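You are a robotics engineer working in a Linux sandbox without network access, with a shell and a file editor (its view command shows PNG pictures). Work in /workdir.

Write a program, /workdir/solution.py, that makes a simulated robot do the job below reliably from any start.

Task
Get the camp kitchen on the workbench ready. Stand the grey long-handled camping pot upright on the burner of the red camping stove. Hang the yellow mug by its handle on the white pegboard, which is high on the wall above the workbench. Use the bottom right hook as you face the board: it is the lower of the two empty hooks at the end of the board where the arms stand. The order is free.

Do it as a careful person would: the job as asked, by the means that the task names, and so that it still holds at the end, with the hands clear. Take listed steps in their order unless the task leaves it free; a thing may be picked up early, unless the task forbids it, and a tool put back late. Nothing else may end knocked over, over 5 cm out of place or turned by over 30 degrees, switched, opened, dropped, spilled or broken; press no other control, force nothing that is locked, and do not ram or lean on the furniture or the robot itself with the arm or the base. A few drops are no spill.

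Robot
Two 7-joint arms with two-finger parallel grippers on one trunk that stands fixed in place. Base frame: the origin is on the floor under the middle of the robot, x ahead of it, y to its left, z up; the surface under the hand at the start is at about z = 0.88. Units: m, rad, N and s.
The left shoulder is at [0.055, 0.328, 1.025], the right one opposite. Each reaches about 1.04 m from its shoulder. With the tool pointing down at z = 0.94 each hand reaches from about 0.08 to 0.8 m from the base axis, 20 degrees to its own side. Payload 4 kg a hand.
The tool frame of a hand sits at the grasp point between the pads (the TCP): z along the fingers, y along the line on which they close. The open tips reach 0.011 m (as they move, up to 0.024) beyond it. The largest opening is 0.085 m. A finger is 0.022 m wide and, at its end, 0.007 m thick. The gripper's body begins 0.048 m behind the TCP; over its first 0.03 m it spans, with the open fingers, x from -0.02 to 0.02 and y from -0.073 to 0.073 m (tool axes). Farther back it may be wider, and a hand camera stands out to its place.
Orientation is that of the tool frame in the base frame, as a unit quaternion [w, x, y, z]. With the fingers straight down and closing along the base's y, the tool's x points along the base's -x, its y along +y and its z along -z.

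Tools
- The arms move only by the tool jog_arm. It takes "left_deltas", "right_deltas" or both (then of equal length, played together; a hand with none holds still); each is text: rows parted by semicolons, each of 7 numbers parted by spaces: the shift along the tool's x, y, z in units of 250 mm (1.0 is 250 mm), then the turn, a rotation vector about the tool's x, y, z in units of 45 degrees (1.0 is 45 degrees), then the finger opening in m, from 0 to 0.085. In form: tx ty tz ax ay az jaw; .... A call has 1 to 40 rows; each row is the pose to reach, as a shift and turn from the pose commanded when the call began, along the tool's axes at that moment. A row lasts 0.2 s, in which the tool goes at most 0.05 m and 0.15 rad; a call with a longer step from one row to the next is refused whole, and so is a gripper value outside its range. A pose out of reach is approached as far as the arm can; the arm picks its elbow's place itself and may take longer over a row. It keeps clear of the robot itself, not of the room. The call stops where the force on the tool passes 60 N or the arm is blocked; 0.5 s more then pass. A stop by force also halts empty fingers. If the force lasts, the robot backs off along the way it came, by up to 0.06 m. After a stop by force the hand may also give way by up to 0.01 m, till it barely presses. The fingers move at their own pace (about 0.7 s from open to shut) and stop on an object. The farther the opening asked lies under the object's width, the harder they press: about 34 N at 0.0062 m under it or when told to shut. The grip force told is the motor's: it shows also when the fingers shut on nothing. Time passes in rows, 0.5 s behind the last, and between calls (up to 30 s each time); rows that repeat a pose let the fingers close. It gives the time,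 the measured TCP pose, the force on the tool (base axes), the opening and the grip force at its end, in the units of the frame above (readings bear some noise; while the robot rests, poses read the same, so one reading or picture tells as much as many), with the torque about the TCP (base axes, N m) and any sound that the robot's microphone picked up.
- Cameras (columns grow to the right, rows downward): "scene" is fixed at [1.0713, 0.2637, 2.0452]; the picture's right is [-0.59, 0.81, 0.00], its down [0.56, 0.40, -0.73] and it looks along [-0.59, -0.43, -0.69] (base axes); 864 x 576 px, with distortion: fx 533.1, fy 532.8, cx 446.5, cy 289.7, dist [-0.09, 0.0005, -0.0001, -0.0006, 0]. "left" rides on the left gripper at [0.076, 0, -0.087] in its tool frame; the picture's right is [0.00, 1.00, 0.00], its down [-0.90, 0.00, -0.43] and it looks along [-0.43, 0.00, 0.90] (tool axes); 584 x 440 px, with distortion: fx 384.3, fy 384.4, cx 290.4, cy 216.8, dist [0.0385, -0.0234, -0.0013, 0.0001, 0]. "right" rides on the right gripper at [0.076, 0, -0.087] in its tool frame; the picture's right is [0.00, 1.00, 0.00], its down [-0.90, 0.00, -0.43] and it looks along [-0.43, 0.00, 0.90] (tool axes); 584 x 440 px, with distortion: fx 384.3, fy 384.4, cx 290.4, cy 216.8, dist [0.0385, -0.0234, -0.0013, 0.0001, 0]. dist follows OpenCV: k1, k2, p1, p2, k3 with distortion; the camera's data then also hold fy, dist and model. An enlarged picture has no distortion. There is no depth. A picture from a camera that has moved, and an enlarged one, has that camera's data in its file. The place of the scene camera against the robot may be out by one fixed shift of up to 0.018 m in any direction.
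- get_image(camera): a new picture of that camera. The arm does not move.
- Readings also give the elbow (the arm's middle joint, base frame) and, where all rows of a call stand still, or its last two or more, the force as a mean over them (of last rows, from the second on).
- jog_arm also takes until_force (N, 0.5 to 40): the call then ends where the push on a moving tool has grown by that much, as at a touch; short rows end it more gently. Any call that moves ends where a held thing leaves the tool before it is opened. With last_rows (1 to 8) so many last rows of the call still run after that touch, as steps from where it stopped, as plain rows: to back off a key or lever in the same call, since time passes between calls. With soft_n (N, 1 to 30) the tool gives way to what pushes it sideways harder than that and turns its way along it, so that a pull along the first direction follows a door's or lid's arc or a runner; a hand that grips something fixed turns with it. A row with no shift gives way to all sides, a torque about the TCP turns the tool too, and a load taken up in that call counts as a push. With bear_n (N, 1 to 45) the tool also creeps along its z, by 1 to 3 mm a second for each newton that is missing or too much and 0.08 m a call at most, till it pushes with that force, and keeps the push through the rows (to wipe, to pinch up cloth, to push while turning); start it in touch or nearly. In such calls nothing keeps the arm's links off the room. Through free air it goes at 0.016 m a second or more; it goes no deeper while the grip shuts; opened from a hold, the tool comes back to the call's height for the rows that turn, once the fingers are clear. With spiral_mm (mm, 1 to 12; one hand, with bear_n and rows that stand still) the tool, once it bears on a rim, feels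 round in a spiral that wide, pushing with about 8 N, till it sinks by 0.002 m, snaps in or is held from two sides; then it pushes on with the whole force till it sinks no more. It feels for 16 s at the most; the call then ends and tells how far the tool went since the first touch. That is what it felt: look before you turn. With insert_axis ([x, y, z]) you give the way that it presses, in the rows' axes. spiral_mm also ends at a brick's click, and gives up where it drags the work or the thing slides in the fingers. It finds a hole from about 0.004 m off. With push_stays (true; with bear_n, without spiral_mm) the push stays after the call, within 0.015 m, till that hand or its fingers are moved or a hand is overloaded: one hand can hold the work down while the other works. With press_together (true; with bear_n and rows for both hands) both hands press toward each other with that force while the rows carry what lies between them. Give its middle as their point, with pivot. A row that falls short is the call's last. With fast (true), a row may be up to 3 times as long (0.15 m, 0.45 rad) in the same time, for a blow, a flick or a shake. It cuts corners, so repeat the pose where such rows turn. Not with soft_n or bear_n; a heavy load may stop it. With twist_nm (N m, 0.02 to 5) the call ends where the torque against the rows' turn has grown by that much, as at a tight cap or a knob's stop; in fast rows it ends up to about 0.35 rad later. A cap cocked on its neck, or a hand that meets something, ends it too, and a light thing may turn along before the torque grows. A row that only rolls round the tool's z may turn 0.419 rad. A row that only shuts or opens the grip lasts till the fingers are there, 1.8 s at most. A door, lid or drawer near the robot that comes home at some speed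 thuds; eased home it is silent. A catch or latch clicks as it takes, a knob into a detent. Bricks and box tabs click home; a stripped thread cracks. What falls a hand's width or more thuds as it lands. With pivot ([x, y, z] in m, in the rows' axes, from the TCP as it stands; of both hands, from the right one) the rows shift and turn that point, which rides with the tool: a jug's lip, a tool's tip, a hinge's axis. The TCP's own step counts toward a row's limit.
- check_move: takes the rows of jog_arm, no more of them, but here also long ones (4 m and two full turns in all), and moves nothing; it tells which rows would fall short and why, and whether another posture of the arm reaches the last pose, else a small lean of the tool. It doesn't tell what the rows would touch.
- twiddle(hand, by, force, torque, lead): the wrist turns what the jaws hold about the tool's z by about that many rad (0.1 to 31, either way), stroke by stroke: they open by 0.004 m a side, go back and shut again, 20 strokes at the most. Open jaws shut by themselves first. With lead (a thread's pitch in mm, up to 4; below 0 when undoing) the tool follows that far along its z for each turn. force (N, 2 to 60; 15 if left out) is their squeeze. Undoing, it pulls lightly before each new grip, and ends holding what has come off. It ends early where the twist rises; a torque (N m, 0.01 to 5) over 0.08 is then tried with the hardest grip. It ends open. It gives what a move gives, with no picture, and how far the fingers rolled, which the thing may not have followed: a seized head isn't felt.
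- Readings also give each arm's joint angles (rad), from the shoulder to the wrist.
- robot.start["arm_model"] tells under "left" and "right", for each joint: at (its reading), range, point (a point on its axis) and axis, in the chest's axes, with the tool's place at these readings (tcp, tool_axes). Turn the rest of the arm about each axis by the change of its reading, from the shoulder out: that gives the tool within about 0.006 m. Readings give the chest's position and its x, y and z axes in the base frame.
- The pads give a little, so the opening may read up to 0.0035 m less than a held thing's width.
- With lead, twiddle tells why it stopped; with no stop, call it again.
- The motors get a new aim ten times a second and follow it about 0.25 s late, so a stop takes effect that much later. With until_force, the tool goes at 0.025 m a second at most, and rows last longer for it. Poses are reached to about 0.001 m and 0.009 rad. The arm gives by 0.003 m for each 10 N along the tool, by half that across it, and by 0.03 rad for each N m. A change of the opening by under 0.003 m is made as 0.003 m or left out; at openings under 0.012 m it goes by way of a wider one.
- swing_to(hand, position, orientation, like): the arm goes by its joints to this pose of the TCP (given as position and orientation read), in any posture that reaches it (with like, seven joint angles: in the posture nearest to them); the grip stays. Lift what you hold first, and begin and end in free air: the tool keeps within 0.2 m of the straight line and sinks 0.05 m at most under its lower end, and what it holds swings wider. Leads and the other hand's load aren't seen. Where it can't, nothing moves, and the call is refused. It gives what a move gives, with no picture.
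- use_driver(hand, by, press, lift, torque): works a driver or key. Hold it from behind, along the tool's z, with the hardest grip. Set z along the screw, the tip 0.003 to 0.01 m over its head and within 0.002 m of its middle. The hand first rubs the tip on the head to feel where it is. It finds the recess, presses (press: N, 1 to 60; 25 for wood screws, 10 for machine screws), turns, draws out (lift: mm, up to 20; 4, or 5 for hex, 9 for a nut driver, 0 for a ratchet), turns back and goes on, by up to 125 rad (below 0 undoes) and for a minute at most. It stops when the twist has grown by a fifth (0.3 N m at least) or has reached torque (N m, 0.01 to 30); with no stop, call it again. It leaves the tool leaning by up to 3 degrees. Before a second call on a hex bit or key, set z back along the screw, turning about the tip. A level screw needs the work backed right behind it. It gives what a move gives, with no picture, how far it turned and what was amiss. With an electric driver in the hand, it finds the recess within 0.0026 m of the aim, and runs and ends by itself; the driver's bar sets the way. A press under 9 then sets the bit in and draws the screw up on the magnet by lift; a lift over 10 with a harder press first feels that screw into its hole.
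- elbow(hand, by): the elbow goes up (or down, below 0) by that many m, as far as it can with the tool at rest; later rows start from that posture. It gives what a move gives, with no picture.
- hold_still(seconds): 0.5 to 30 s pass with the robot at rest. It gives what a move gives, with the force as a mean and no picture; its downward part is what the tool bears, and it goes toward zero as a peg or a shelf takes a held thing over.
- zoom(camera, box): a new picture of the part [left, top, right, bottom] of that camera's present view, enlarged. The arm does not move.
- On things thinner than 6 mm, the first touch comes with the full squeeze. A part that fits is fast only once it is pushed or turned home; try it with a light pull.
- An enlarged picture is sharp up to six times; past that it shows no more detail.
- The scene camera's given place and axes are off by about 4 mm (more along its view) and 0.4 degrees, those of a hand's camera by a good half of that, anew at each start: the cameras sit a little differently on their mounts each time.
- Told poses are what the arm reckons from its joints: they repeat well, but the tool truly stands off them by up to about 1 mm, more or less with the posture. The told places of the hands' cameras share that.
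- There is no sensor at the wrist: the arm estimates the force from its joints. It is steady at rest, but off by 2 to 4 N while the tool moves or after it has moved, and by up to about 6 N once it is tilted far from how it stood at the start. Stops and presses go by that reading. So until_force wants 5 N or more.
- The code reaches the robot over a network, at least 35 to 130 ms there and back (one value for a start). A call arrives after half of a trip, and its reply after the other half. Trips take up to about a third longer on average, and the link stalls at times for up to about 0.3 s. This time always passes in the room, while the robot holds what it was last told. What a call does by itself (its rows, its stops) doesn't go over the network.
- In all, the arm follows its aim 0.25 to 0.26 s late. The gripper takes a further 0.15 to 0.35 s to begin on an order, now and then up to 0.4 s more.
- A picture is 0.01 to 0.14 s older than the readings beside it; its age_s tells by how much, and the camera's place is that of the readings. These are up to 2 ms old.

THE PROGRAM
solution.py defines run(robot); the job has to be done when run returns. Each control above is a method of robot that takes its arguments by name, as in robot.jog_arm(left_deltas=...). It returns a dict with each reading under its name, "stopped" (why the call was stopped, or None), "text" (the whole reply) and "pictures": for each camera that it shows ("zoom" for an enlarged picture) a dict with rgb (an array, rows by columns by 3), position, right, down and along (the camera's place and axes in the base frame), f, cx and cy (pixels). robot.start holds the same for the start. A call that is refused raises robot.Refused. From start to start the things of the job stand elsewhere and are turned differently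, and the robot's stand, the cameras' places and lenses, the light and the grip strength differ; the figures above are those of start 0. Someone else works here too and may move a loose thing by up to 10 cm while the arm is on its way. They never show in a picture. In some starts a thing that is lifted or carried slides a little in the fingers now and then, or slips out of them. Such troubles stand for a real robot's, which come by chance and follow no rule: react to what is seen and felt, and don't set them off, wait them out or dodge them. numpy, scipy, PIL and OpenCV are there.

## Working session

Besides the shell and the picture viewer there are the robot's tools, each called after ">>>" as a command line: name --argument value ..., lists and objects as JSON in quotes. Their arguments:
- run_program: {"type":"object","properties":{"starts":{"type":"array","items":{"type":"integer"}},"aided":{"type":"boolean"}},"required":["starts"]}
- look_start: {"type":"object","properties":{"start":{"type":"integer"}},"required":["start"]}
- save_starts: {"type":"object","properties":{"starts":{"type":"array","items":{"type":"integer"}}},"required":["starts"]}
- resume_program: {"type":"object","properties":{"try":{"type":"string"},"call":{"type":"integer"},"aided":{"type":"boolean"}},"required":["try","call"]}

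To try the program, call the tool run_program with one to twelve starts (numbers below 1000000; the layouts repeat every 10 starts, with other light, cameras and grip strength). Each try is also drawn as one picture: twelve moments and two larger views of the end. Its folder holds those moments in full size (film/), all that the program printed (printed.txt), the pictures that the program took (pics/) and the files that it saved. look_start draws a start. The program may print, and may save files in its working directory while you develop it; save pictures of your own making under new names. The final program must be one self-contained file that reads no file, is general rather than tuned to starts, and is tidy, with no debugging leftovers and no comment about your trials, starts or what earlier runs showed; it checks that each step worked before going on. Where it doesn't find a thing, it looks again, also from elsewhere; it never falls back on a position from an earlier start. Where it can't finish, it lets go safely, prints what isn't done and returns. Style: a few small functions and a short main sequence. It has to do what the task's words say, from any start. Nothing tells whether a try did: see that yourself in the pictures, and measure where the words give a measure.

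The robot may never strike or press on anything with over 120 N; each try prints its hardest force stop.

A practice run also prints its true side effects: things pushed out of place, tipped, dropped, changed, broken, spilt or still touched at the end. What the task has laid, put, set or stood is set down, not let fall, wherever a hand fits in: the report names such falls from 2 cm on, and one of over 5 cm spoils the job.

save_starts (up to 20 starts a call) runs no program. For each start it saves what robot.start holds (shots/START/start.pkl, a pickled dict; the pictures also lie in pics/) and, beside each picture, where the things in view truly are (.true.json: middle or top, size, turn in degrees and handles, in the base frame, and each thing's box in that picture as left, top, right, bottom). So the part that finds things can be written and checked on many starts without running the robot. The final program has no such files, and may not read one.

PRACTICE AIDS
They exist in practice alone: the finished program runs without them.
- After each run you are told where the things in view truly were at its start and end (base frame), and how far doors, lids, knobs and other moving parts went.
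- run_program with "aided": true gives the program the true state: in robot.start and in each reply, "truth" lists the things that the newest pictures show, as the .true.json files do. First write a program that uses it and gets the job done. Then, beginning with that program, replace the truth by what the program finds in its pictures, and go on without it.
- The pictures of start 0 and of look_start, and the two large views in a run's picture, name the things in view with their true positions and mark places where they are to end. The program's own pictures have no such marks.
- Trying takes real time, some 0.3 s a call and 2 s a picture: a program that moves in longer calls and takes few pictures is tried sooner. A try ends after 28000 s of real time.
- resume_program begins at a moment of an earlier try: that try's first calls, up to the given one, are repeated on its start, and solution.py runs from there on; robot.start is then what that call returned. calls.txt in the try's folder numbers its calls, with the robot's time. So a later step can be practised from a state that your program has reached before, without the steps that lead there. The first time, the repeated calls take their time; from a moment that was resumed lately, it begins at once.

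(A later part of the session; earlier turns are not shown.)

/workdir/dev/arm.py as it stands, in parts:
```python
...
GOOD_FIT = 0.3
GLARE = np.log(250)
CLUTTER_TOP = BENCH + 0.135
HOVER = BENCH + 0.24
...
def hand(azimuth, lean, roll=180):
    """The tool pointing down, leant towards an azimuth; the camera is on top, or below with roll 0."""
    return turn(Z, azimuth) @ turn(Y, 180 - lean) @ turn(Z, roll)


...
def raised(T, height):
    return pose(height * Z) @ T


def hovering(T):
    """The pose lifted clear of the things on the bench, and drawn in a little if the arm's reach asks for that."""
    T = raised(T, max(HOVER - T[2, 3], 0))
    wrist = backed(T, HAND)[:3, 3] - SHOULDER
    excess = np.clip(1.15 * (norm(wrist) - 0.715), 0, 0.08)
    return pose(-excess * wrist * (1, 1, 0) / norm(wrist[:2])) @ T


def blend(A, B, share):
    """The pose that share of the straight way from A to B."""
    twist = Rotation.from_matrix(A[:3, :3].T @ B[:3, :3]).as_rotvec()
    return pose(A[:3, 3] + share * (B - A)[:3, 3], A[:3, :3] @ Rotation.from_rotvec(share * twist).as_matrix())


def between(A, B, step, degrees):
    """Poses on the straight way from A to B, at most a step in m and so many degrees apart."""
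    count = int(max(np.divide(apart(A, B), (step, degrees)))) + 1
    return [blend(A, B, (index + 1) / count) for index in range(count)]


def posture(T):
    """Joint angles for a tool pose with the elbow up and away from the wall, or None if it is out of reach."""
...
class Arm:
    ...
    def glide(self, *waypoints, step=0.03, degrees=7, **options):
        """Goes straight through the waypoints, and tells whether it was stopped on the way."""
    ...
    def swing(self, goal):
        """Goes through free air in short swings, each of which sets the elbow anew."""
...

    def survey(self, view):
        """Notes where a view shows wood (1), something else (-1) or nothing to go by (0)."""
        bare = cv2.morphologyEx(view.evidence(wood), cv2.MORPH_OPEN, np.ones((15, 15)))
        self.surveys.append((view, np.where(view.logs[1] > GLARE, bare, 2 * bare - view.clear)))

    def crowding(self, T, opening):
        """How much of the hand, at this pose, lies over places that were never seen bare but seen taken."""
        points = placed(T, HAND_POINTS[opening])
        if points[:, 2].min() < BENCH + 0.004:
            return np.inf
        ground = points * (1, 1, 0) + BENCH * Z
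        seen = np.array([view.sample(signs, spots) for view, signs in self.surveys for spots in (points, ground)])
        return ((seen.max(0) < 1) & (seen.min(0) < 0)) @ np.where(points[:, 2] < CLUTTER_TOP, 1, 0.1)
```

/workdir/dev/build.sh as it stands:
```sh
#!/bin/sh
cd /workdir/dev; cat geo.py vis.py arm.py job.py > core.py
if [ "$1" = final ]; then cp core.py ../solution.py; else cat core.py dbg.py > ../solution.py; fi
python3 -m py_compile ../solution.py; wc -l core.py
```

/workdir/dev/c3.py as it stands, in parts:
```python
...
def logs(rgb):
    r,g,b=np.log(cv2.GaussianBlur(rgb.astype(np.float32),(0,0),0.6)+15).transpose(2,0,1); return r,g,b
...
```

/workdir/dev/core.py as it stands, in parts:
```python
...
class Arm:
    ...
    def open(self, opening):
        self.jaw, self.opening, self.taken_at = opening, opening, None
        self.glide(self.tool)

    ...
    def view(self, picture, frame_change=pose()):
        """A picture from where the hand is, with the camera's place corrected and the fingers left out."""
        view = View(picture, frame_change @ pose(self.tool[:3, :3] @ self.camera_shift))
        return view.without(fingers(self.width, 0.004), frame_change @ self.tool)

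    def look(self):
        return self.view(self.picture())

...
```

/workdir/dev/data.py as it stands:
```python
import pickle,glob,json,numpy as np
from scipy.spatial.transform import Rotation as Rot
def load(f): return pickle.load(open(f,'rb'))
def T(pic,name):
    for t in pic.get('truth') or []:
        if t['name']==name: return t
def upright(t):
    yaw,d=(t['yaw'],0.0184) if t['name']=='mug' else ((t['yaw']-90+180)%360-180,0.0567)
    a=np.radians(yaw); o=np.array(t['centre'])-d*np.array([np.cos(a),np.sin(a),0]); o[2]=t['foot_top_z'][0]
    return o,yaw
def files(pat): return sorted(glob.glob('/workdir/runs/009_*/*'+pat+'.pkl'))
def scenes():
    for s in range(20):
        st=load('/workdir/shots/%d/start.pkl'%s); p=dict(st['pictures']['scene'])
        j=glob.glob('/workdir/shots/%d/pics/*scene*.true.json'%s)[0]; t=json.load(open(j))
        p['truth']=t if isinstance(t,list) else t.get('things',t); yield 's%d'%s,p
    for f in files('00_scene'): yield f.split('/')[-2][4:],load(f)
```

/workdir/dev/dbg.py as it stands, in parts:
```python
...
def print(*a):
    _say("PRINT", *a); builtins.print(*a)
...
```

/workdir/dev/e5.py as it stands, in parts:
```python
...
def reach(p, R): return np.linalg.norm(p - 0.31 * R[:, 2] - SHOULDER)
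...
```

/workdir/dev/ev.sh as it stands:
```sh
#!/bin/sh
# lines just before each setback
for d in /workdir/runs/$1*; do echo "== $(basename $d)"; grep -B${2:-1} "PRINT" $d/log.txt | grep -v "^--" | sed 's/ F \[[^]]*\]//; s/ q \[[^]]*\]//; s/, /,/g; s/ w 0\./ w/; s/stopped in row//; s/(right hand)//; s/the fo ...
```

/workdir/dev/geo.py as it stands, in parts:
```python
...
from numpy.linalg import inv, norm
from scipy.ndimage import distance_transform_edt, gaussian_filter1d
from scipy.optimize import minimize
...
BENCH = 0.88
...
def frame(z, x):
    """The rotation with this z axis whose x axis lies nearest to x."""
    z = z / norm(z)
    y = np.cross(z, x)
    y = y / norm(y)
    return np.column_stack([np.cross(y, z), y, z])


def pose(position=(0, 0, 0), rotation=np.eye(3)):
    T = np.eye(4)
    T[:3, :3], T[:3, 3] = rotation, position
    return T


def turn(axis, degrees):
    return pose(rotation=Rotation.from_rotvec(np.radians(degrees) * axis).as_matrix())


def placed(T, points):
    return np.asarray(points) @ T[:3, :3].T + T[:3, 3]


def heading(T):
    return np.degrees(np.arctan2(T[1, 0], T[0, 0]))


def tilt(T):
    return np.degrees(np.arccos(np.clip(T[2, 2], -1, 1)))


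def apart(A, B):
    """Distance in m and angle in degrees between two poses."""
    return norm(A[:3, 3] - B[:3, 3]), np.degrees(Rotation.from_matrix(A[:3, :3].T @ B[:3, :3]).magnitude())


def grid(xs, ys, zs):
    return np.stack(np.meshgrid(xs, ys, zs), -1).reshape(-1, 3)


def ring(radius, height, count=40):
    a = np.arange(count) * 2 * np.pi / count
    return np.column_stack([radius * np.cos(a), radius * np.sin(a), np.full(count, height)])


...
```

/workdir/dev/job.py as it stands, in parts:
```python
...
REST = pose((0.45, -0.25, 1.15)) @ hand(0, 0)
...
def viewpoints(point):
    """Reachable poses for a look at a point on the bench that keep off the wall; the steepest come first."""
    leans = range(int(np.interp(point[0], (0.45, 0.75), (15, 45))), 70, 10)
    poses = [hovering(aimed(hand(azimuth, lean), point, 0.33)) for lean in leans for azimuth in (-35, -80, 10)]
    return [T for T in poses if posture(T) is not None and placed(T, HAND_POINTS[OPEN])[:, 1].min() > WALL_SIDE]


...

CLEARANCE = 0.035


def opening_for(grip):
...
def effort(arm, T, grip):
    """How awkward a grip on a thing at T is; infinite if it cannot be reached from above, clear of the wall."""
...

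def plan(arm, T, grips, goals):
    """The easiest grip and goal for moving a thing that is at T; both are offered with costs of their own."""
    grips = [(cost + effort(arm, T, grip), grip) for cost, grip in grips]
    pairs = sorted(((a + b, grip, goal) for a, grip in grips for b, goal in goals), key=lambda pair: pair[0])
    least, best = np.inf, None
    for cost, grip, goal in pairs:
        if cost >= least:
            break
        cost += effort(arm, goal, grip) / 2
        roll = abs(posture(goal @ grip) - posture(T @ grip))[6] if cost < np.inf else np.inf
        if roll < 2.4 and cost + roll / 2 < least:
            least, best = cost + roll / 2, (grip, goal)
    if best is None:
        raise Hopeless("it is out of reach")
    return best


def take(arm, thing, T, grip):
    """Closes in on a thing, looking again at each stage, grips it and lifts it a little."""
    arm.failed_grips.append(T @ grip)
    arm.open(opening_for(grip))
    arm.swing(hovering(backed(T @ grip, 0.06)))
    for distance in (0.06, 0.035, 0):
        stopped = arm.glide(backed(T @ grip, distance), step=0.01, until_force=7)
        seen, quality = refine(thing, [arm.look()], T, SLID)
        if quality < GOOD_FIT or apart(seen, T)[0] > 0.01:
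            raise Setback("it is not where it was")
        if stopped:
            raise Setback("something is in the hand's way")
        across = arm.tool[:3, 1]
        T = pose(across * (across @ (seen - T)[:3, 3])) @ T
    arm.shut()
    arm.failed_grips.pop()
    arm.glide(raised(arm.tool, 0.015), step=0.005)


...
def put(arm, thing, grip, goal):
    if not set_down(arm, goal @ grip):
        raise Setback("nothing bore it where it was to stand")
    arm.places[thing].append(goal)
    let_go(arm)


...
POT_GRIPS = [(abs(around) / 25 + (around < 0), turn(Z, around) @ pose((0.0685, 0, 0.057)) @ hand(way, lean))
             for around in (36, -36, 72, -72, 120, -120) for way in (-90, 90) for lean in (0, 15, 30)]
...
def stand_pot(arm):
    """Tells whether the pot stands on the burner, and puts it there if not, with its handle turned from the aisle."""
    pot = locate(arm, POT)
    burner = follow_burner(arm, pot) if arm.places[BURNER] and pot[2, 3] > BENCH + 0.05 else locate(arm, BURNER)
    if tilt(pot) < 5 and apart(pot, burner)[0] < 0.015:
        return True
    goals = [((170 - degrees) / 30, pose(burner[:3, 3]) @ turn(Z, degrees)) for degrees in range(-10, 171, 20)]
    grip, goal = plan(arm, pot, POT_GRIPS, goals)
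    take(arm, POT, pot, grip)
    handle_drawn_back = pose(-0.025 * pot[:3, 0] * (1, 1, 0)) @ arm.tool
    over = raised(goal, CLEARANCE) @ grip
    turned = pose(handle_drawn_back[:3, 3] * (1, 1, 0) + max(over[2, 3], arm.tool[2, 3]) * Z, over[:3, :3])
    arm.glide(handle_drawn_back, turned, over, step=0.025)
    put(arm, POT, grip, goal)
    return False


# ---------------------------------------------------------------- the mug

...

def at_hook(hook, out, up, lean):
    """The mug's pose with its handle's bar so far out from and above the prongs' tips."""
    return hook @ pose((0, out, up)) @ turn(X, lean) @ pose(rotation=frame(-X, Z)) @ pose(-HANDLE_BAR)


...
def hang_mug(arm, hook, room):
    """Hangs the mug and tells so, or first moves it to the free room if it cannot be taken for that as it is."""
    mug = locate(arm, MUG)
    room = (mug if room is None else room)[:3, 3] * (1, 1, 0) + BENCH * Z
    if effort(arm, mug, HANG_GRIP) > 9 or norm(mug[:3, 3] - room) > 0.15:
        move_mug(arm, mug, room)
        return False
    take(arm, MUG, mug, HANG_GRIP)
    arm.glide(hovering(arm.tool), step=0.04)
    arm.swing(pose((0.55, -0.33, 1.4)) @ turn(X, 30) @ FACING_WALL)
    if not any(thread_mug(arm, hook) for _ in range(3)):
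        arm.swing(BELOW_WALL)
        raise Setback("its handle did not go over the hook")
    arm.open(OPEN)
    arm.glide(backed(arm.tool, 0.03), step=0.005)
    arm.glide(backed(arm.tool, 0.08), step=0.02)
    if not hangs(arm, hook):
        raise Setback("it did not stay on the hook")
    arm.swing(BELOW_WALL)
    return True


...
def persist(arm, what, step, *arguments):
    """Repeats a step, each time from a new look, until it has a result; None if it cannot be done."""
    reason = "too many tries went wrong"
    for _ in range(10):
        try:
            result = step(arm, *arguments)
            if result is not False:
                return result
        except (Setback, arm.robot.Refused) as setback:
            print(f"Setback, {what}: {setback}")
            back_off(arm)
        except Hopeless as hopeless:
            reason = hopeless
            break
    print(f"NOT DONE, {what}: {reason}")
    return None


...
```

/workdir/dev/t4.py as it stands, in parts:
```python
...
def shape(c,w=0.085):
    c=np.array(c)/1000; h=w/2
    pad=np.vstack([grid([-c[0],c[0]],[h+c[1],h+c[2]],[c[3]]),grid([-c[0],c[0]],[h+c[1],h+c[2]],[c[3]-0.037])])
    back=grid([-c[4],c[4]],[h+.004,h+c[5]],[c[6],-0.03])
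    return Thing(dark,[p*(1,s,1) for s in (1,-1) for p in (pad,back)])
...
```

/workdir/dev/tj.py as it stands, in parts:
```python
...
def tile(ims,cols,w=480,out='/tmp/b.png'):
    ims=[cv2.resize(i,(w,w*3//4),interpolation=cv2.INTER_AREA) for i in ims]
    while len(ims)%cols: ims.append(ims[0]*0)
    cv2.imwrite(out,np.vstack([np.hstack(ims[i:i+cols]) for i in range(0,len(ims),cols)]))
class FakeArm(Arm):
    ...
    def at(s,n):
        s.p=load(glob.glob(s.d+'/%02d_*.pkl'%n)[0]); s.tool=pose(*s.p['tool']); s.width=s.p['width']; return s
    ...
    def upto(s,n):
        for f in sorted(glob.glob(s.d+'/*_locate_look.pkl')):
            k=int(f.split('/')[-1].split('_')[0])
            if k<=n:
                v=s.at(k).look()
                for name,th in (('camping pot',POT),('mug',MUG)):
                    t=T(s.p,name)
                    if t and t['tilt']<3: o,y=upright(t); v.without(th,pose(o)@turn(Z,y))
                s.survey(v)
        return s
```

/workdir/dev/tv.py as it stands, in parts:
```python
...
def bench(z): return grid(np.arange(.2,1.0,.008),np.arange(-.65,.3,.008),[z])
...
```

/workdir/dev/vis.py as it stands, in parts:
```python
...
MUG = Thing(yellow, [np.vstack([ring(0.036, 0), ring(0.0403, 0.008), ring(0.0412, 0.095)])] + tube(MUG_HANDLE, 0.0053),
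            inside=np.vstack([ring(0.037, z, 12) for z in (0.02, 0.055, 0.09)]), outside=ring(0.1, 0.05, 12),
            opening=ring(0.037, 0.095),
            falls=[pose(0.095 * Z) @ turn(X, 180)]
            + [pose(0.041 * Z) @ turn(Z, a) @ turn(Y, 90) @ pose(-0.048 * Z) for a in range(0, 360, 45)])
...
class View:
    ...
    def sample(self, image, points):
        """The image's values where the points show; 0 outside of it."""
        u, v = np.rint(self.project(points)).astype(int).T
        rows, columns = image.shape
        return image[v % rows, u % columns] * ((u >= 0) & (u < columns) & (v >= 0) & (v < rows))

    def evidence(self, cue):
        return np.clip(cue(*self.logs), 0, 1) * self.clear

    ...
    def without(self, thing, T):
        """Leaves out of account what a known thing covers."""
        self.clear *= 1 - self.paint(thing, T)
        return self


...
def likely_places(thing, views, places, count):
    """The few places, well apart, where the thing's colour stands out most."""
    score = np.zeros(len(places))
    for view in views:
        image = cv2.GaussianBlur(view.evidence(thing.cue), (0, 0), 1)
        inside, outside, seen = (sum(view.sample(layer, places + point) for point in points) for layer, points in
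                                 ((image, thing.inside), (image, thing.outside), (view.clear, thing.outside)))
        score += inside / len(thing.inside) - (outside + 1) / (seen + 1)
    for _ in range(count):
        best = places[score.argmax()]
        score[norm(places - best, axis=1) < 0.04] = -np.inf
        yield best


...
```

View /tmp/a.png

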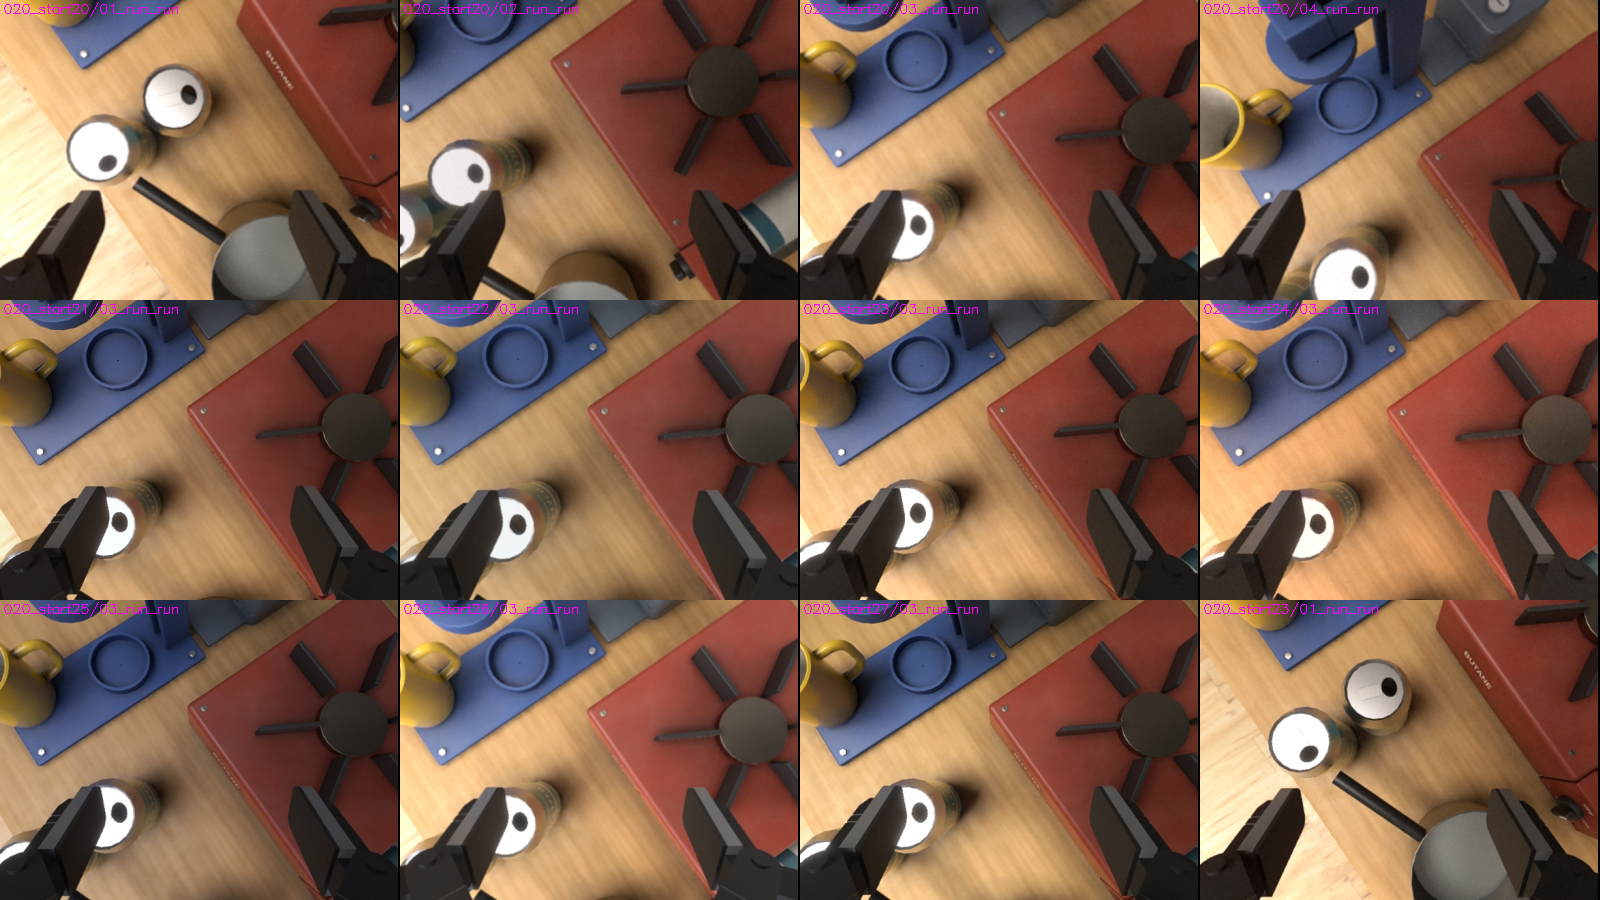

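```bash
cd /workdir/runs; for d in 01[5-9]*; do grep -B2 -A8 "slipped" $d/log.txt | grep "STOP\|slipped\|pic.*locate look" | sed 's/ F \[[^]]*\]//; s/ q \[[^]]*\]//; s/, /,/g; s/ w 0\./ w/; s/STOP.*//; s/pot\[[0-9.,-]*,1.026\] y[0-9.-]* t0 //; s/PRINT Setback.*/--/' | awk -v d=$d '/^--/{n=0;next} /pic/{if(n++)next} {print d, $0}' | cut -c1-170; done
```

```text
017_start3    #114 t282 carry_mug glide (0.7842 -0.1466 1.0868 y-39 t140) w0 mug[0.802,-0.163,0.936] y-110.0 t0 
017_start3 PRINT mug: it slipped out of the fingers
017_start3    #120 pic 42 locate look mug[0.802,-0.163,0.936] y-110.0 t0
018_start22    #67 t149 stand_pot glide (0.3866 -0.1412 1.0611 y48 t179) w0 pot[0.42,-0.105,0.923] y161.0 t0 mug[0.78,-0.189,0.936] y-90.0 t0 
018_start22    #73 pic 24 locate look pot[0.42,-0.105,0.923] y161.0 t0 mug[0.78,-0.189,0.936] y-90.0 t0
018_start22    #91 t198 stand_pot glide (0.3744 -0.1184 1.0070 y53 t180) w0 pot[0.41,-0.118,0.923] y175.0 t0 mug[0.78,-0.189,0.936] y-90.0 t0 
018_start22    #97 pic 31 locate look pot[0.41,-0.118,0.923] y175.0 t0 mug[0.78,-0.189,0.936] y-90.0 t0
019_start22    #64 t161 move_mug glide (0.6700 -0.1948 1.1216 y-39 t150) w0 e-0.12 mug[0.622,-0.21,0.911] y-85.0 t89 
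019_start22    #70 pic 25 locate look mug[0.622,-0.21,0.911] y-85.0 t89
019_start33    #87 t200 hang_mug glide (0.4414 -0.1352 1.1122 y108 t120) w0053 e-0.01 mug[0.473,-0.146,0.93] y-17.0 t14 
019_start33    #93 pic 30 locate look mug[0.46,-0.132,0.928] y-21.0 t0
019_start33    #106 t246 hang_mug glide (0.4429 -0.1255 1.1204 y111 t120) w0049 e-0.00 mug[0.458,-0.155,0.929] y-43.0 t6 
019_start33    #112 pic 35 locate look mug[0.446,-0.153,0.928] y-41.0 t0
019_start33    #125 t293 move_mug glide (0.4358 -0.1400 1.1203 y98 t160) w0524 e-0.08 mug[0.357,-0.21,0.933] y-50.0 t89 
019_start33    #131 pic 40 locate look mug[0.371,-0.224,0.927] y-51.0 t89
019_start41    #37 t83 stand_pot glide (0.3865 -0.0919 1.0387 y29 t180) w0 e-0.14 pot[0.417,-0.093,0.923] y153.0 t0 mug[0.78,-0.139,0.936] y-90.0 t0 
019_start41    #43 pic 16 locate look pot[0.417,-0.093,0.923] y153.0 t0 mug[0.78,-0.139,0.936] y-90.0 t0grep: 016_start1/log.txt: No such file or directory
```

```bash
cd /workdir/runs; sh ../dev/ev.sh 019_start22 2 45
```

```text
== 019_start22
#63 t158 take glide (0.7807 -0.1715 0.9778 y-49 t150) w0811 e-0.11 mug[0.78,-0.189,0.95] y-90.0 t0 
#64 t161 move_mug glide (0.6700 -0.1948 1.1216 y-39 t150) w0 e-0.12 mug[0.622,-0.21,0.911] y-85.0 t89 STOP  6 : left
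  !! it slipped out of the fingers
#76 pic 27 take look mug[0.622,-0.21,0.911] y-85.0 t89
refine in take -> (0.6682 -0.1868 0.9185 y-84 t89) 0.12
  !! it is not where it was
#88 pic 30 take look mug[0.622,-0.21,0.911] y-85.0 t89
refine in take -> (0.5836 -0.1978 0.9193 y-89 t100) 0.38
  !! it is not where it was
#100 pic 33 take look mug[0.622,-0.21,0.911] y-85.0 t89
refine in take -> (0.6668 -0.1893 0.9182 y-84 t88) 0.63
  !! something is in the hand's way
#112 pic 36 take look mug[0.622,-0.21,0.911] y-85.0 t89
refine in take -> (0.6662 -0.1901 0.9188 y-85 t88) 0.52
  !! something is in the hand's way
#124 pic 39 take look mug[0.622,-0.21,0.911] y-85.0 t89
refine in take -> (0.5690 -0.2000 0.9188 y-90 t100) 0.44
  !! something is in the hand's way
#136 pic 42 take look mug[0.622,-0.21,0.911] y-85.0 t89
refine in take -> (0.6673 -0.1874 0.9195 y-84 t89) 0.21
  !! it is not where it was
#148 pic 45 take look mug[0.622,-0.21,0.911] y-85.0 t89
refine in take -> (0.5810 -0.1975 0.9203 y-89 t99) 0.39
  !! it is not where it was
#160 pic 48 take look mug[0.622,-0.21,0.911] y-85.0 t89
refine in take -> (0.6652 -0.1896 0.9207 y-85 t89) 0.19
  !! it is not where it was
#172 pic 51 take look mug[0.622,-0.21,0.911] y-85.0 t89
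refine in take -> (0.5695 -0.1997 0.9201 y-89 t98) 0.50
  !! something is in the hand's way
#175 t485 let_go glide (0.5885 -0.1739 1.1201 y8 t167) w0853 e-0.11 mug[0.622,-0.21,0.911] y-85.0 t89 
#176 t486 open glide (0.5887 -0.1740 1.1197 y8 t167) w0853 e-0.11 mug[0.622,-0.21,0.911] y-85.0 t89 
PRINT NOT DONE,hanging the mug: too many tries went wrong
```

```bash
cd /workdir/runs; for d in 009* 01[5-9]*; do [ -f $d/log.txt ] || continue; echo -n "$d: "; grep -o "mug\[[^]]*\] y[-0-9.]* t[0-9]*" $d/log.txt | sed 's/, /,/g' | uniq | head -3 | tr '\n' ' '; grep -o "pot\[[^]]*\] y[-0-9.]* t[0-9]*" $d/log.txt | sed 's/, /,/g'| uniq | head -2 | tr '\n' ' '; echo; done | grep mug | cut -c1-230; grep -c "not where" */log.txt | grep -v ":0" | tr '\n' ' '
```

```text
015_start1: mug[0.78,-0.139,0.936] y-90.0 t0 mug[0.78,-0.14,0.955] y-90.0 t0 mug[0.728,-0.15,1.091] y-90.0 t0 pot[0.424,-0.12,0.923] y110.0 t0 pot[0.427,-0.121,0.924] y110.0 t1 
015_start5: mug[0.83,-0.239,0.936] y-90.0 t0 mug[0.83,-0.24,0.956] y-90.0 t0 mug[0.763,-0.259,1.092] y-90.0 t0 pot[0.474,-0.22,0.923] y110.0 t0 pot[0.477,-0.222,0.924] y110.0 t1 
017_start12: mug[0.78,-0.189,0.936] y-90.0 t0 mug[0.78,-0.189,0.955] y-90.0 t0 mug[0.719,-0.216,1.093] y-90.0 t0 pot[0.424,-0.17,0.923] y110.0 t0 pot[0.426,-0.168,0.924] y110.0 t0 
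017_start2: mug[0.78,-0.189,0.936] y-90.0 t0 mug[0.781,-0.188,0.936] y-90.0 t0 mug[0.781,-0.189,0.955] y-90.0 t0 pot[0.424,-0.17,0.923] y110.0 t0 pot[0.425,-0.168,0.924] y110.0 t0 
017_start3: mug[0.83,-0.139,0.936] y-90.0 t0 mug[0.831,-0.138,0.955] y-90.0 t0 mug[0.802,-0.163,0.936] y-110.0 t0 pot[0.474,-0.12,0.923] y110.0 t0 pot[0.476,-0.117,0.924] y110.0 t1 
017_start7: mug[0.83,-0.189,0.936] y-90.0 t0 mug[0.804,-0.205,0.936] y-90.0 t0 mug[0.805,-0.204,0.936] y-90.0 t0 pot[0.474,-0.17,0.923] y110.0 t0 pot[0.476,-0.167,0.924] y110.0 t1 
018_start22: mug[0.78,-0.189,0.936] y-90.0 t0 mug[0.779,-0.189,0.949] y-93.0 t0 mug[0.404,-0.202,0.961] y-35.0 t0 pot[0.424,-0.17,0.923] y110.0 t0 pot[0.426,-0.167,0.924] y110.0 t1 
018_start23: mug[0.83,-0.139,0.936] y-90.0 t0 mug[0.836,-0.136,0.936] y-84.0 t1 mug[0.837,-0.136,0.951] y-84.0 t1 pot[0.474,-0.12,0.923] y110.0 t0 pot[0.476,-0.117,0.923] y110.0 t0 
018_start3: mug[0.83,-0.139,0.936] y-90.0 t0 mug[0.801,-0.147,0.936] y-92.0 t0 mug[0.801,-0.147,0.951] y-92.0 t0 pot[0.474,-0.12,0.923] y110.0 t0 pot[0.475,-0.118,0.924] y110.0 t1 
019_start22: mug[0.78,-0.189,0.936] y-90.0 t0 mug[0.78,-0.189,0.95] y-90.0 t0 mug[0.622,-0.21,0.911] y-85.0 t89 pot[0.424,-0.17,0.923] y110.0 t0 pot[0.426,-0.167,0.925] y110.0 t1 
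019_start27: mug[0.83,-0.189,0.936] y-90.0 t0 mug[0.83,-0.188,0.936] y-90.0 t0 mug[0.83,-0.189,0.951] y-90.0 t0 pot[0.474,-0.17,0.923] y110.0 t0 pot[0.477,-0.167,0.924] y110.0 t0 
019_start33: mug[0.83,-0.139,0.936] y-90.0 t0 mug[0.837,-0.136,0.936] y-83.0 t1 mug[0.837,-0.135,0.95] y-83.0 t1 pot[0.474,-0.12,0.923] y110.0 t0 pot[0.476,-0.117,0.924] y110.0 t1 
019_start37: mug[0.83,-0.189,0.936] y-90.0 t0 mug[0.798,-0.205,0.936] y-92.0 t0 mug[0.798,-0.205,0.951] y-92.0 t0 pot[0.474,-0.17,0.923] y110.0 t0 pot[0.475,-0.171,0.924] y112.0 t1 
019_start41: mug[0.78,-0.139,0.936] y-90.0 t0 mug[0.78,-0.139,0.95] y-90.0 t0 mug[0.486,-0.156,1.088] y-46.0 t0 pot[0.424,-0.12,0.923] y110.0 t0 pot[0.426,-0.117,0.923] y110.0 t0 
019_start42: mug[0.78,-0.189,0.936] y-90.0 t0 mug[0.754,-0.204,0.936] y-90.0 t0 mug[0.753,-0.204,0.936] y-90.0 t0 pot[0.424,-0.17,0.923] y110.0 t0 pot[0.425,-0.168,0.924] y110.0 t1 
014_start0/log.txt:5 017_start7/log.txt:1 018_start3/log.txt:1 019_start22/log.txt:5 019_start37/log.txt:2 019_start42/log.txt:1 
```

```bash
cd /workdir/dev; cat > t18.py <<'EOF'
exec(open('/workdir/dev/tj.py').read())
def signs(view,cue):
    bare=cv2.morphologyEx(view.evidence(cue), cv2.MORPH_OPEN, np.ones((9, 9)))
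    return 2*bare-view.clear
ims=[]
for s,dx,dy in ((22,0,-.05),(27,.05,-.05)):
    a=FakeArm('/workdir/runs/020_start%d'%s); views=[a.at(k).look() for k in range(1,6)]
    a=FakeArm('/workdir/runs/019_start%d'%s); views+=[a.at(k).look() for k in (20,21)]
    xs,ys=np.arange(.4,.9,.002)+dx,np.arange(-.375,0,.002)+dy
    for h,cue in ((.012,wood_or_blue),(.07,wood),(.12,wood),(.15,wood)):
        pts=grid(xs,ys,[BENCH+h])
        seen=np.array([v.sample(signs(v,cue),pts) for v in views])
        im=np.where(seen.max(0)>0,255,np.where(seen.min(0)<0,0,128)).reshape(len(ys),len(xs))
        im=cv2.cvtColor(np.uint8(im),cv2.COLOR_GRAY2BGR)
        for (x,y,r) in ((.58,-.16,.033),(.58,-.08,.033),(.75,-.25,.045),(.78,-.12,.041)): cv2.circle(im,(int((x-.4)/.002),int((y+.375)/.002)),int(r/.002),(0,0,255),1)
        cv2.line(im,(0,47),(117,47),(0,0,255))
        ims.append(im[::-1])
tile(ims,4,375)
EOF
python3 t18.py
```

```text
(no output)
```

View /tmp/b.png

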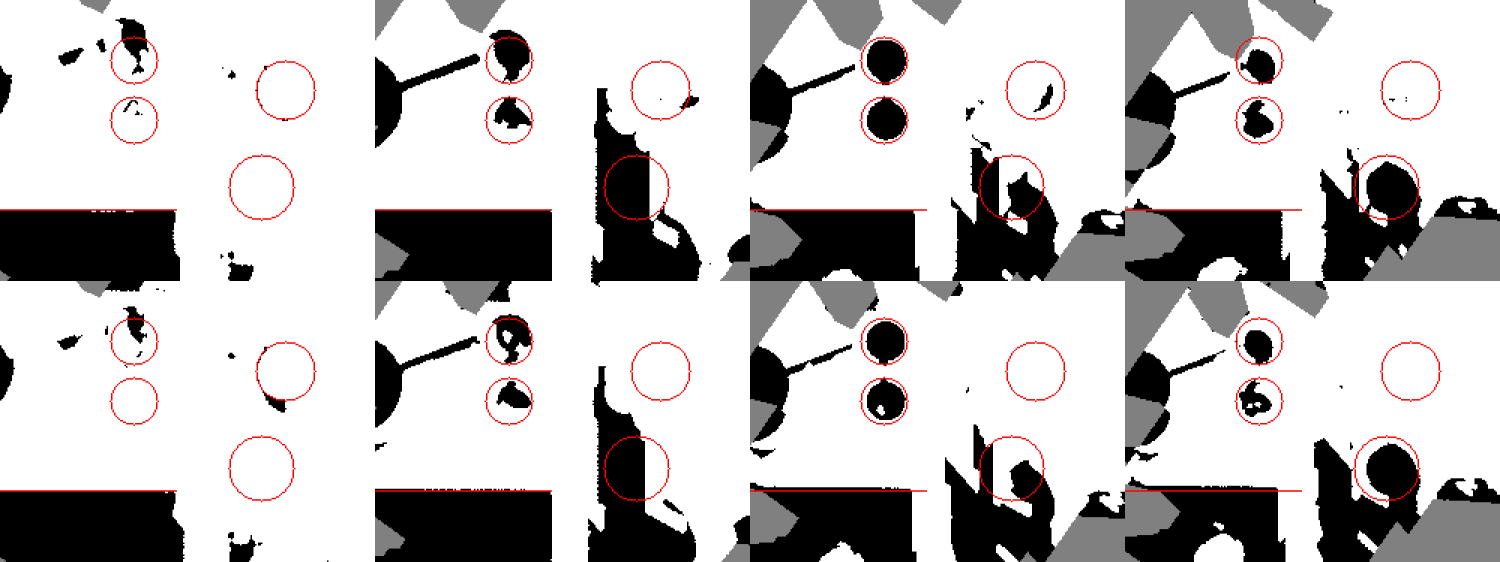

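```bash
cd /workdir/dev; cp geo.py vis.py arm.py job.py old/; python3 - <<'EOF'
s=open('job.py').read()
a=s.index('# ---------------------------------------------------------------- the mug')
b=s.index('def at_hook')
new='''# ---------------------------------------------------------------- a low way across the bench

CELL = 0.002
NARROW, WIDE = 0.042, 0.06


def bench_map(arm, mug, spot):
    """Points on the bench between the mug and a spot, and how far each is from all that rises above the bench."""
    start = placed(mug, MUG.middle) * (1, 1, 0) + BENCH * Z
    views = []
    for share, aside in ((0.35, 0), (0.35, -0.12), (0.65, -0.12), (0.65, 0)):
        arm.swing(next(iter(viewpoints(start + share * (spot - start) + aside * Y)), REST))
        views.append(arm.look().without(MUG, mug))
    low, high = np.minimum(start, spot) - 0.2, np.maximum(start, spot) + 0.2
    xs, ys = np.arange(low[0], high[0], CELL), np.arange(low[1], high[1], CELL)
    points = grid(xs, ys, [BENCH])
    surveys = [survey(view, wood_or_blue) for view in views]
    taken = np.any([shown_taken(surveys, points + height * Z) for height in (0.012, 0.12)], 0)
    taken = binary_opening(taken.reshape(len(ys), len(xs)), iterations=3)
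    taken[:, [0, -1]] = True
    return points, distance_transform_edt(~taken) * CELL


def roomy_path(points, room, start, end):
    """A path over a map that keeps off things, the bench's edge and the wall, and the room at its points."""
    columns = room.shape[1]
    inwards = max(start[1], end[1]) + CELL - points[:, 1]
    cost = 1 + np.exp((WIDE - room.ravel()) / 0.005) + np.where(inwards < 0, 1e6, inwards / 0.03)
    steps = {1: 1, columns - 1: 1.41, columns: 1, columns + 1: 1.41}
    graph = diags([length * (cost[k:] + cost[:-k]) for k, length in steps.items()], list(steps))
    first, last = (norm(points - point, axis=1).argmin() for point in (start, end))
    onward = dijkstra(graph, directed=False, indices=last, return_predecessors=True)[1]
    path = [first]
    while path[-1] != last:
        path.append(onward[path[-1]])
    return gaussian_filter1d(points[path], 3, axis=0, mode="nearest")[::5], room.ravel()[path][::5]


def skimming(T):
    """The mug's pose, moved up or down until it is just clear of the bench."""
    return raised(T, BENCH + CLEARANCE - placed(T, MUG.points)[:, 2].min())


def low_way(arm, mug, spot):
    """Poses that take the mug low over the bench to a spot, handle first through a gap, and the grips that suit."""
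    middle = placed(mug, MUG.middle)
    if norm((middle - spot)[:2]) < NEAR:
        return [mug, pose(spot - middle) @ mug], MUG_GRIPS
    path, room = roomy_path(*bench_map(arm, mug, spot), middle, spot)
    if room[5:].min() > WIDE:
        return [pose(point - middle) @ mug for point in path], MUG_GRIPS
    gap = room.argmin()
    if room[gap] < NARROW or tilt(mug) > 12:
        return [], []
    onward = path[min(gap + 2, len(path) - 1)] - path[max(gap - 2, 0)]
    twist = heading(inv(turn(Z, heading(mug))) @ pose(rotation=frame(Z, onward)))
    shares = np.interp(np.arange(len(path)), (max(gap - 17, 0), max(gap, 1)), (0, 1))
    return [pose(point) @ turn(Z, heading(mug) + share * twist) for point, share in zip(path, shares)], TRAILING_GRIPS


# ---------------------------------------------------------------- the mug

NEAR = 0.15
HANDLE_BAR = np.array([0.0713, 0, 0.05])
RIM = pose((0.038, 0, 0.088))
HANG_GRIP = pose(0.075 * Z) @ hand(-50, 60, 0)
TRAILING_GRIPS = [(abs(around - 180) / 10, turn(Z, around) @ RIM @ hand(way, lean, 0))
                  for around in (165, 180, 195) for way in (-90, 90) for lean in (15, 20, 25, 30)]
MUG_GRIPS = [(0, pose(np.interp(lean, (65, 115), (0.075, 0.025)) * Z) @ hand(around, lean, roll))
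             for around in range(-50, 51, 10) for lean in (20, 30, 35, 40, 45, 50, 60, 75, 90, 105, 120, 135) for roll in (0, 180)]
MUG_GRIPS += [(8, turn(Z, around) @ RIM @ hand(way, lean)) for around in range(45, 316, 15) for way in (-90, 90) for lean in (15, 30)]
MUG_GRIPS += [(15, pose(0.095 * Z) @ hand(around, 75, roll)) for around in range(60, 301, 20) for roll in (0, 180)]
THREADING = [(0.02, 0.026, 30), (-0.003, 0.017, 30), (-0.022, -0.001, 30), (-0.032, -0.001, 0)]


def mug_goals(arm, mug, spot):
    """Poses at a free spot for the mug, the cheaper the nearer they bring it to being taken for hanging."""
    stands = [(abs(offset) * 20 + abs(degrees + 30) / 10, pose(spot + offset * X) @ turn(Z, degrees))
              for offset in (-0.01, 0.01, 0.03) for degrees in range(-210, 150, 15)]
    goals = [(cost + min(effort(arm, T, HANG_GRIP), 15), T) for cost, T in stands]
    if tilt(mug) > 45:
        lying = pose(0.041 * Z, frame(mug[:3, 2] * (1, 1, 0) + 1e-6 * X, mug[:3, 0])) @ pose(-0.048 * Z)
        goals += [(45, pose(spot) @ turn(Z, degrees) @ lying) for degrees in range(0, 360, 30)]
    return goals


def carry_low(arm, mug, spot, goals):
    """Moves the mug to one of the goals without lifting it far; tells whether there was a way for that."""
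    way, grips = low_way(arm, mug, spot)
    way = [skimming(T) for T in way]
    try:
        grip, goal = plan(arm, [mug] + way, grips, goals)
    except Hopeless:
        return False
    take(arm, MUG, mug, grip)
    way += [skimming(T) for T in between(way[-1], goal, 0.02, 15)]
    if arm.glide(*[T @ grip for T in way], step=0.02, until_force=10):
        carry_high(arm, goal @ grip)
    put(arm, MUG, grip, goal)
    return True


def carry_high(arm, goal):
    here, there = hovering(arm.tool), hovering(goal)
    arm.glide(here, blend(here, there, 0.75), step=0.04)
    arm.swing(there)


def move_mug(arm, mug, spot):
    """Takes the mug to a free spot and sets it down, turned for the hanging grip."""
    goals = mug_goals(arm, mug, spot)
    if not carry_low(arm, mug, spot, goals):
        grip, goal = plan(arm, [mug], MUG_GRIPS, goals)
        take(arm, MUG, mug, grip)
        carry_high(arm, goal @ grip)
        put(arm, MUG, grip, goal)


'''
s=s[:a]+new+s[b:]
s=s.replace('''def plan(arm, T, grips, goals):
    """The easiest grip and goal for moving a thing that is at T; both are offered with costs of their own."""
    grips = [(cost + effort(arm, T, grip), grip) for cost, grip in grips]
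''','''def plan(arm, way, grips, goals):
    """The easiest grip and goal for moving a thing along a way and on; both are offered with costs of their own."""
    grips = [(cost + effort(arm, way[0], grip), grip) for cost, grip in grips]
    grips = [(cost, grip) for cost, grip in grips if cost < np.inf and roll_along(way, grip) < MOST_ROLL]
''').replace('''        roll = abs(posture(goal @ grip) - posture(T @ grip))[6] if cost < np.inf else np.inf
        if roll < 2.4 and''','''        roll = roll_along([way[-1], goal], grip)
        if roll < MOST_ROLL and''').replace('''def plan(arm, way''','''def roll_along(way, grip):
    """How far the wrist rolls while a held thing goes a way; infinite if a part of it is out of reach."""
    postures = [posture(T @ grip) for T in way]
    return np.inf if any(angles is None for angles in postures) else np.ptp([angles[6] for angles in postures])


def plan(arm, way''').replace("CLEARANCE = 0.035\n","CLEARANCE = 0.035\nMOST_ROLL = 2.4\n")
s=s.replace("plan(arm, pot, POT_GRIPS","plan(arm, [pot], POT_GRIPS")
s=s.replace('''                for view in views:
                    arm.survey(view.without(thing, T))
''','''                arm.surveys += [survey(view.without(thing, T), wood) for view in views]
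''')
s=s.replace('''    room = (mug if room is None else room)[:3, 3] * (1, 1, 0) + BENCH * Z
    if effort(arm, mug, HANG_GRIP) > 9 or norm(mug[:3, 3] - room) > 0.15:
        move_mug(arm, mug, room)
''','''    spot = placed(mug if room is None else room, 0.03 * X) * (1, 1, 0) + BENCH * Z
    if effort(arm, mug, HANG_GRIP) > 9 or norm(mug[:3, 3] - spot) > NEAR:
        move_mug(arm, mug, spot)
''').replace("spot = placed(mug if room is None else room, 0.03 * X) * (1, 1, 0) + BENCH * Z","spot = (mug if room is None else room)[:3, 3] * (1, 1, 0) + 0.03 * X + BENCH * Z")
s=s.replace("for _ in range(10):\n        try:","for _ in range(16):\n        try:")
s=s.replace("if quality < GOOD_FIT or apart(seen, T)[0] > 0.01:","if quality < 0.7 * GOOD_FIT or apart(seen, T)[0] > 0.01:")
open('job.py','w').write(s)

s=open('arm.py').read()
a=s.index('    def survey(self'); b=s.index('    def crowding')
s=s[:a]+s[b:]
s=s.replace('''        seen = np.array([view.sample(signs, spots) for view, signs in self.surveys for spots in (points, ground)])
        return ((seen.max(0) < 1) & (seen.min(0) < 0)) @ np.where(points[:, 2] < CLUTTER_TOP, 1, 0.1)
''','''        return shown_taken(self.surveys, points, ground) @ np.where(points[:, 2] < CLUTTER_TOP, 1, 0.1)
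''').replace("GLARE = np.log(250)\n","")
open('arm.py','w').write(s)

s=open('vis.py').read()
s+='''

def survey(view, cue):
    """A view with where it shows the bare bench (1), something else (-1) or nothing to go by (0)."""
    bare = cv2.morphologyEx(view.evidence(cue), cv2.MORPH_OPEN, np.ones((15, 15)))
    glare = (view.logs[1] > np.log(250)) & (cue is wood)
    return view, np.where(glare, bare, 2 * bare - view.clear)


def shown_taken(surveys, *layers):
    """Which points some survey shows taken and none shows bare, in any of these layers."""
    seen = np.array([view.sample(signs, points) for view, signs in surveys for points in layers])
    return (seen.max(0) < 1) & (seen.min(0) < 0)
'''
open('vis.py','w').write(s)
s=open('geo.py').read()
s=s.replace("import distance_transform_edt","import binary_opening, distance_transform_edt")
open('geo.py','w').write(s)
s=open('tj.py').read()
s=s.replace("s.survey(v)","s.surveys.append(survey(v,wood))")
open('tj.py','w').write(s)
EOF
sh build.sh
cat > t19.py <<'EOF'
exec(open('/workdir/dev/tj.py').read())
import time
ims=[]
for s in range(20,28):
    dx,dy={2:(0,-.05),3:(.05,0),5:(.05,-.1),7:(.05,-.05)}.get(s%10,(0,0)); o=np.array([dx,dy,0])
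    a=FakeArm('/workdir/runs/020_start%d'%s); order=iter([5,4,2,1]); a.swing=lambda T: a.at(next(order))
    mug=pose(o+(.78,-.12,.888))@turn(Z,-90); spot=o+(.401,-.139,.88)
    t=time.time(); pts,room=bench_map(a,mug,spot); path,r=roomy_path(pts,room,placed(mug,MUG.middle),spot)
    k=r.argmin(); print(s,(path[k]-o)[:2]*1000,r[k]*1000,k,len(path),'%.1f'%(time.time()-t), 'can',norm(path[:,:2]-(o+(.58,-.16,0))[:2],axis=1).min()*1000-74,'stove',(path[:,1].min()-dy+.28)*1000-40.5)
    v=a.at(1).look(); 
    for c in ((.58,-.16,1.002),(.58,-.08,1.002)):
        p=ring(0.015,0,8)+o+c; print('    lid',[np.median(v.sample(v.logs[i]-v.logs[i+1],p)).round(2) for i in (0,1)],end='')
    print()
    im=cv2.cvtColor(np.uint8(np.clip(room/0.08,0,1)*200+55*(room>0)),cv2.COLOR_GRAY2BGR)
    for p in path: cv2.circle(im,tuple(np.int32((p-pts[0])[:2]/CELL).tolist()),1,(0,0,255),-1)
    ims.append(im[::-1])
tile(ims,4,390)
EOF
python3 t19.py
```

```text
910 core.py
20 [ 401. -157.] 0.0 44 46 0.1 can -1.2791682328709157 stove 6.530909200390823
    lid [np.float32(0.04), np.float32(0.02)]    lid [np.float32(0.0), np.float32(0.0)]
21 [ 400.38 -157.  ] 0.0 50 52 0.1 can -2.9366479822405864 stove -5.212927403823919
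    lid [np.float32(0.03), np.float32(0.01)]    lid [np.float32(-0.02), np.float32(-0.0)]
22 [ 400.39 -159.  ] 0.0 47 50 0.1 can -0.9387912364990143 stove -5.3943410373913
    lid [np.float32(0.01), np.float32(0.02)]    lid [np.float32(-0.01), np.float32(0.0)]
23 [ 401.2  -147.25] 0.0 44 45 0.2 can -2.998787421897646 stove 8.505829904414853
    lid [np.float32(0.06), np.float32(0.04)]    lid [np.float32(0.0), np.float32(-0.0)]
24 [ 401. -159.] 0.0 72 75 0.1 can 1.0581304554316375 stove -20.73868418468868
    lid [np.float32(0.11), np.float32(0.08)]    lid [np.float32(0.05), np.float32(0.05)]
25 [ 779.49 -123.37] 0.0 0 57 0.1 can -2.9380843280182347 stove -2.805881375934838
    lid [np.float32(0.01), np.float32(-0.03)]    lid [np.float32(0.01), np.float32(-0.02)]
26 [ 401.   -153.02] 0.0 50 52 0.1 can -0.993240220539434 stove -6.685889754513639
    lid [np.float32(0.01), np.float32(0.03)]    lid [np.float32(0.0), np.float32(-0.0)]
27 [ 401.07 -149.11] 0.0 68 70 0.1 can -2.9380843280182916 stove -15.741313265988786
    lid [np.float32(0.03), np.float32(0.03)]    lid [np.float32(0.0), np.float32(-0.0)]
```

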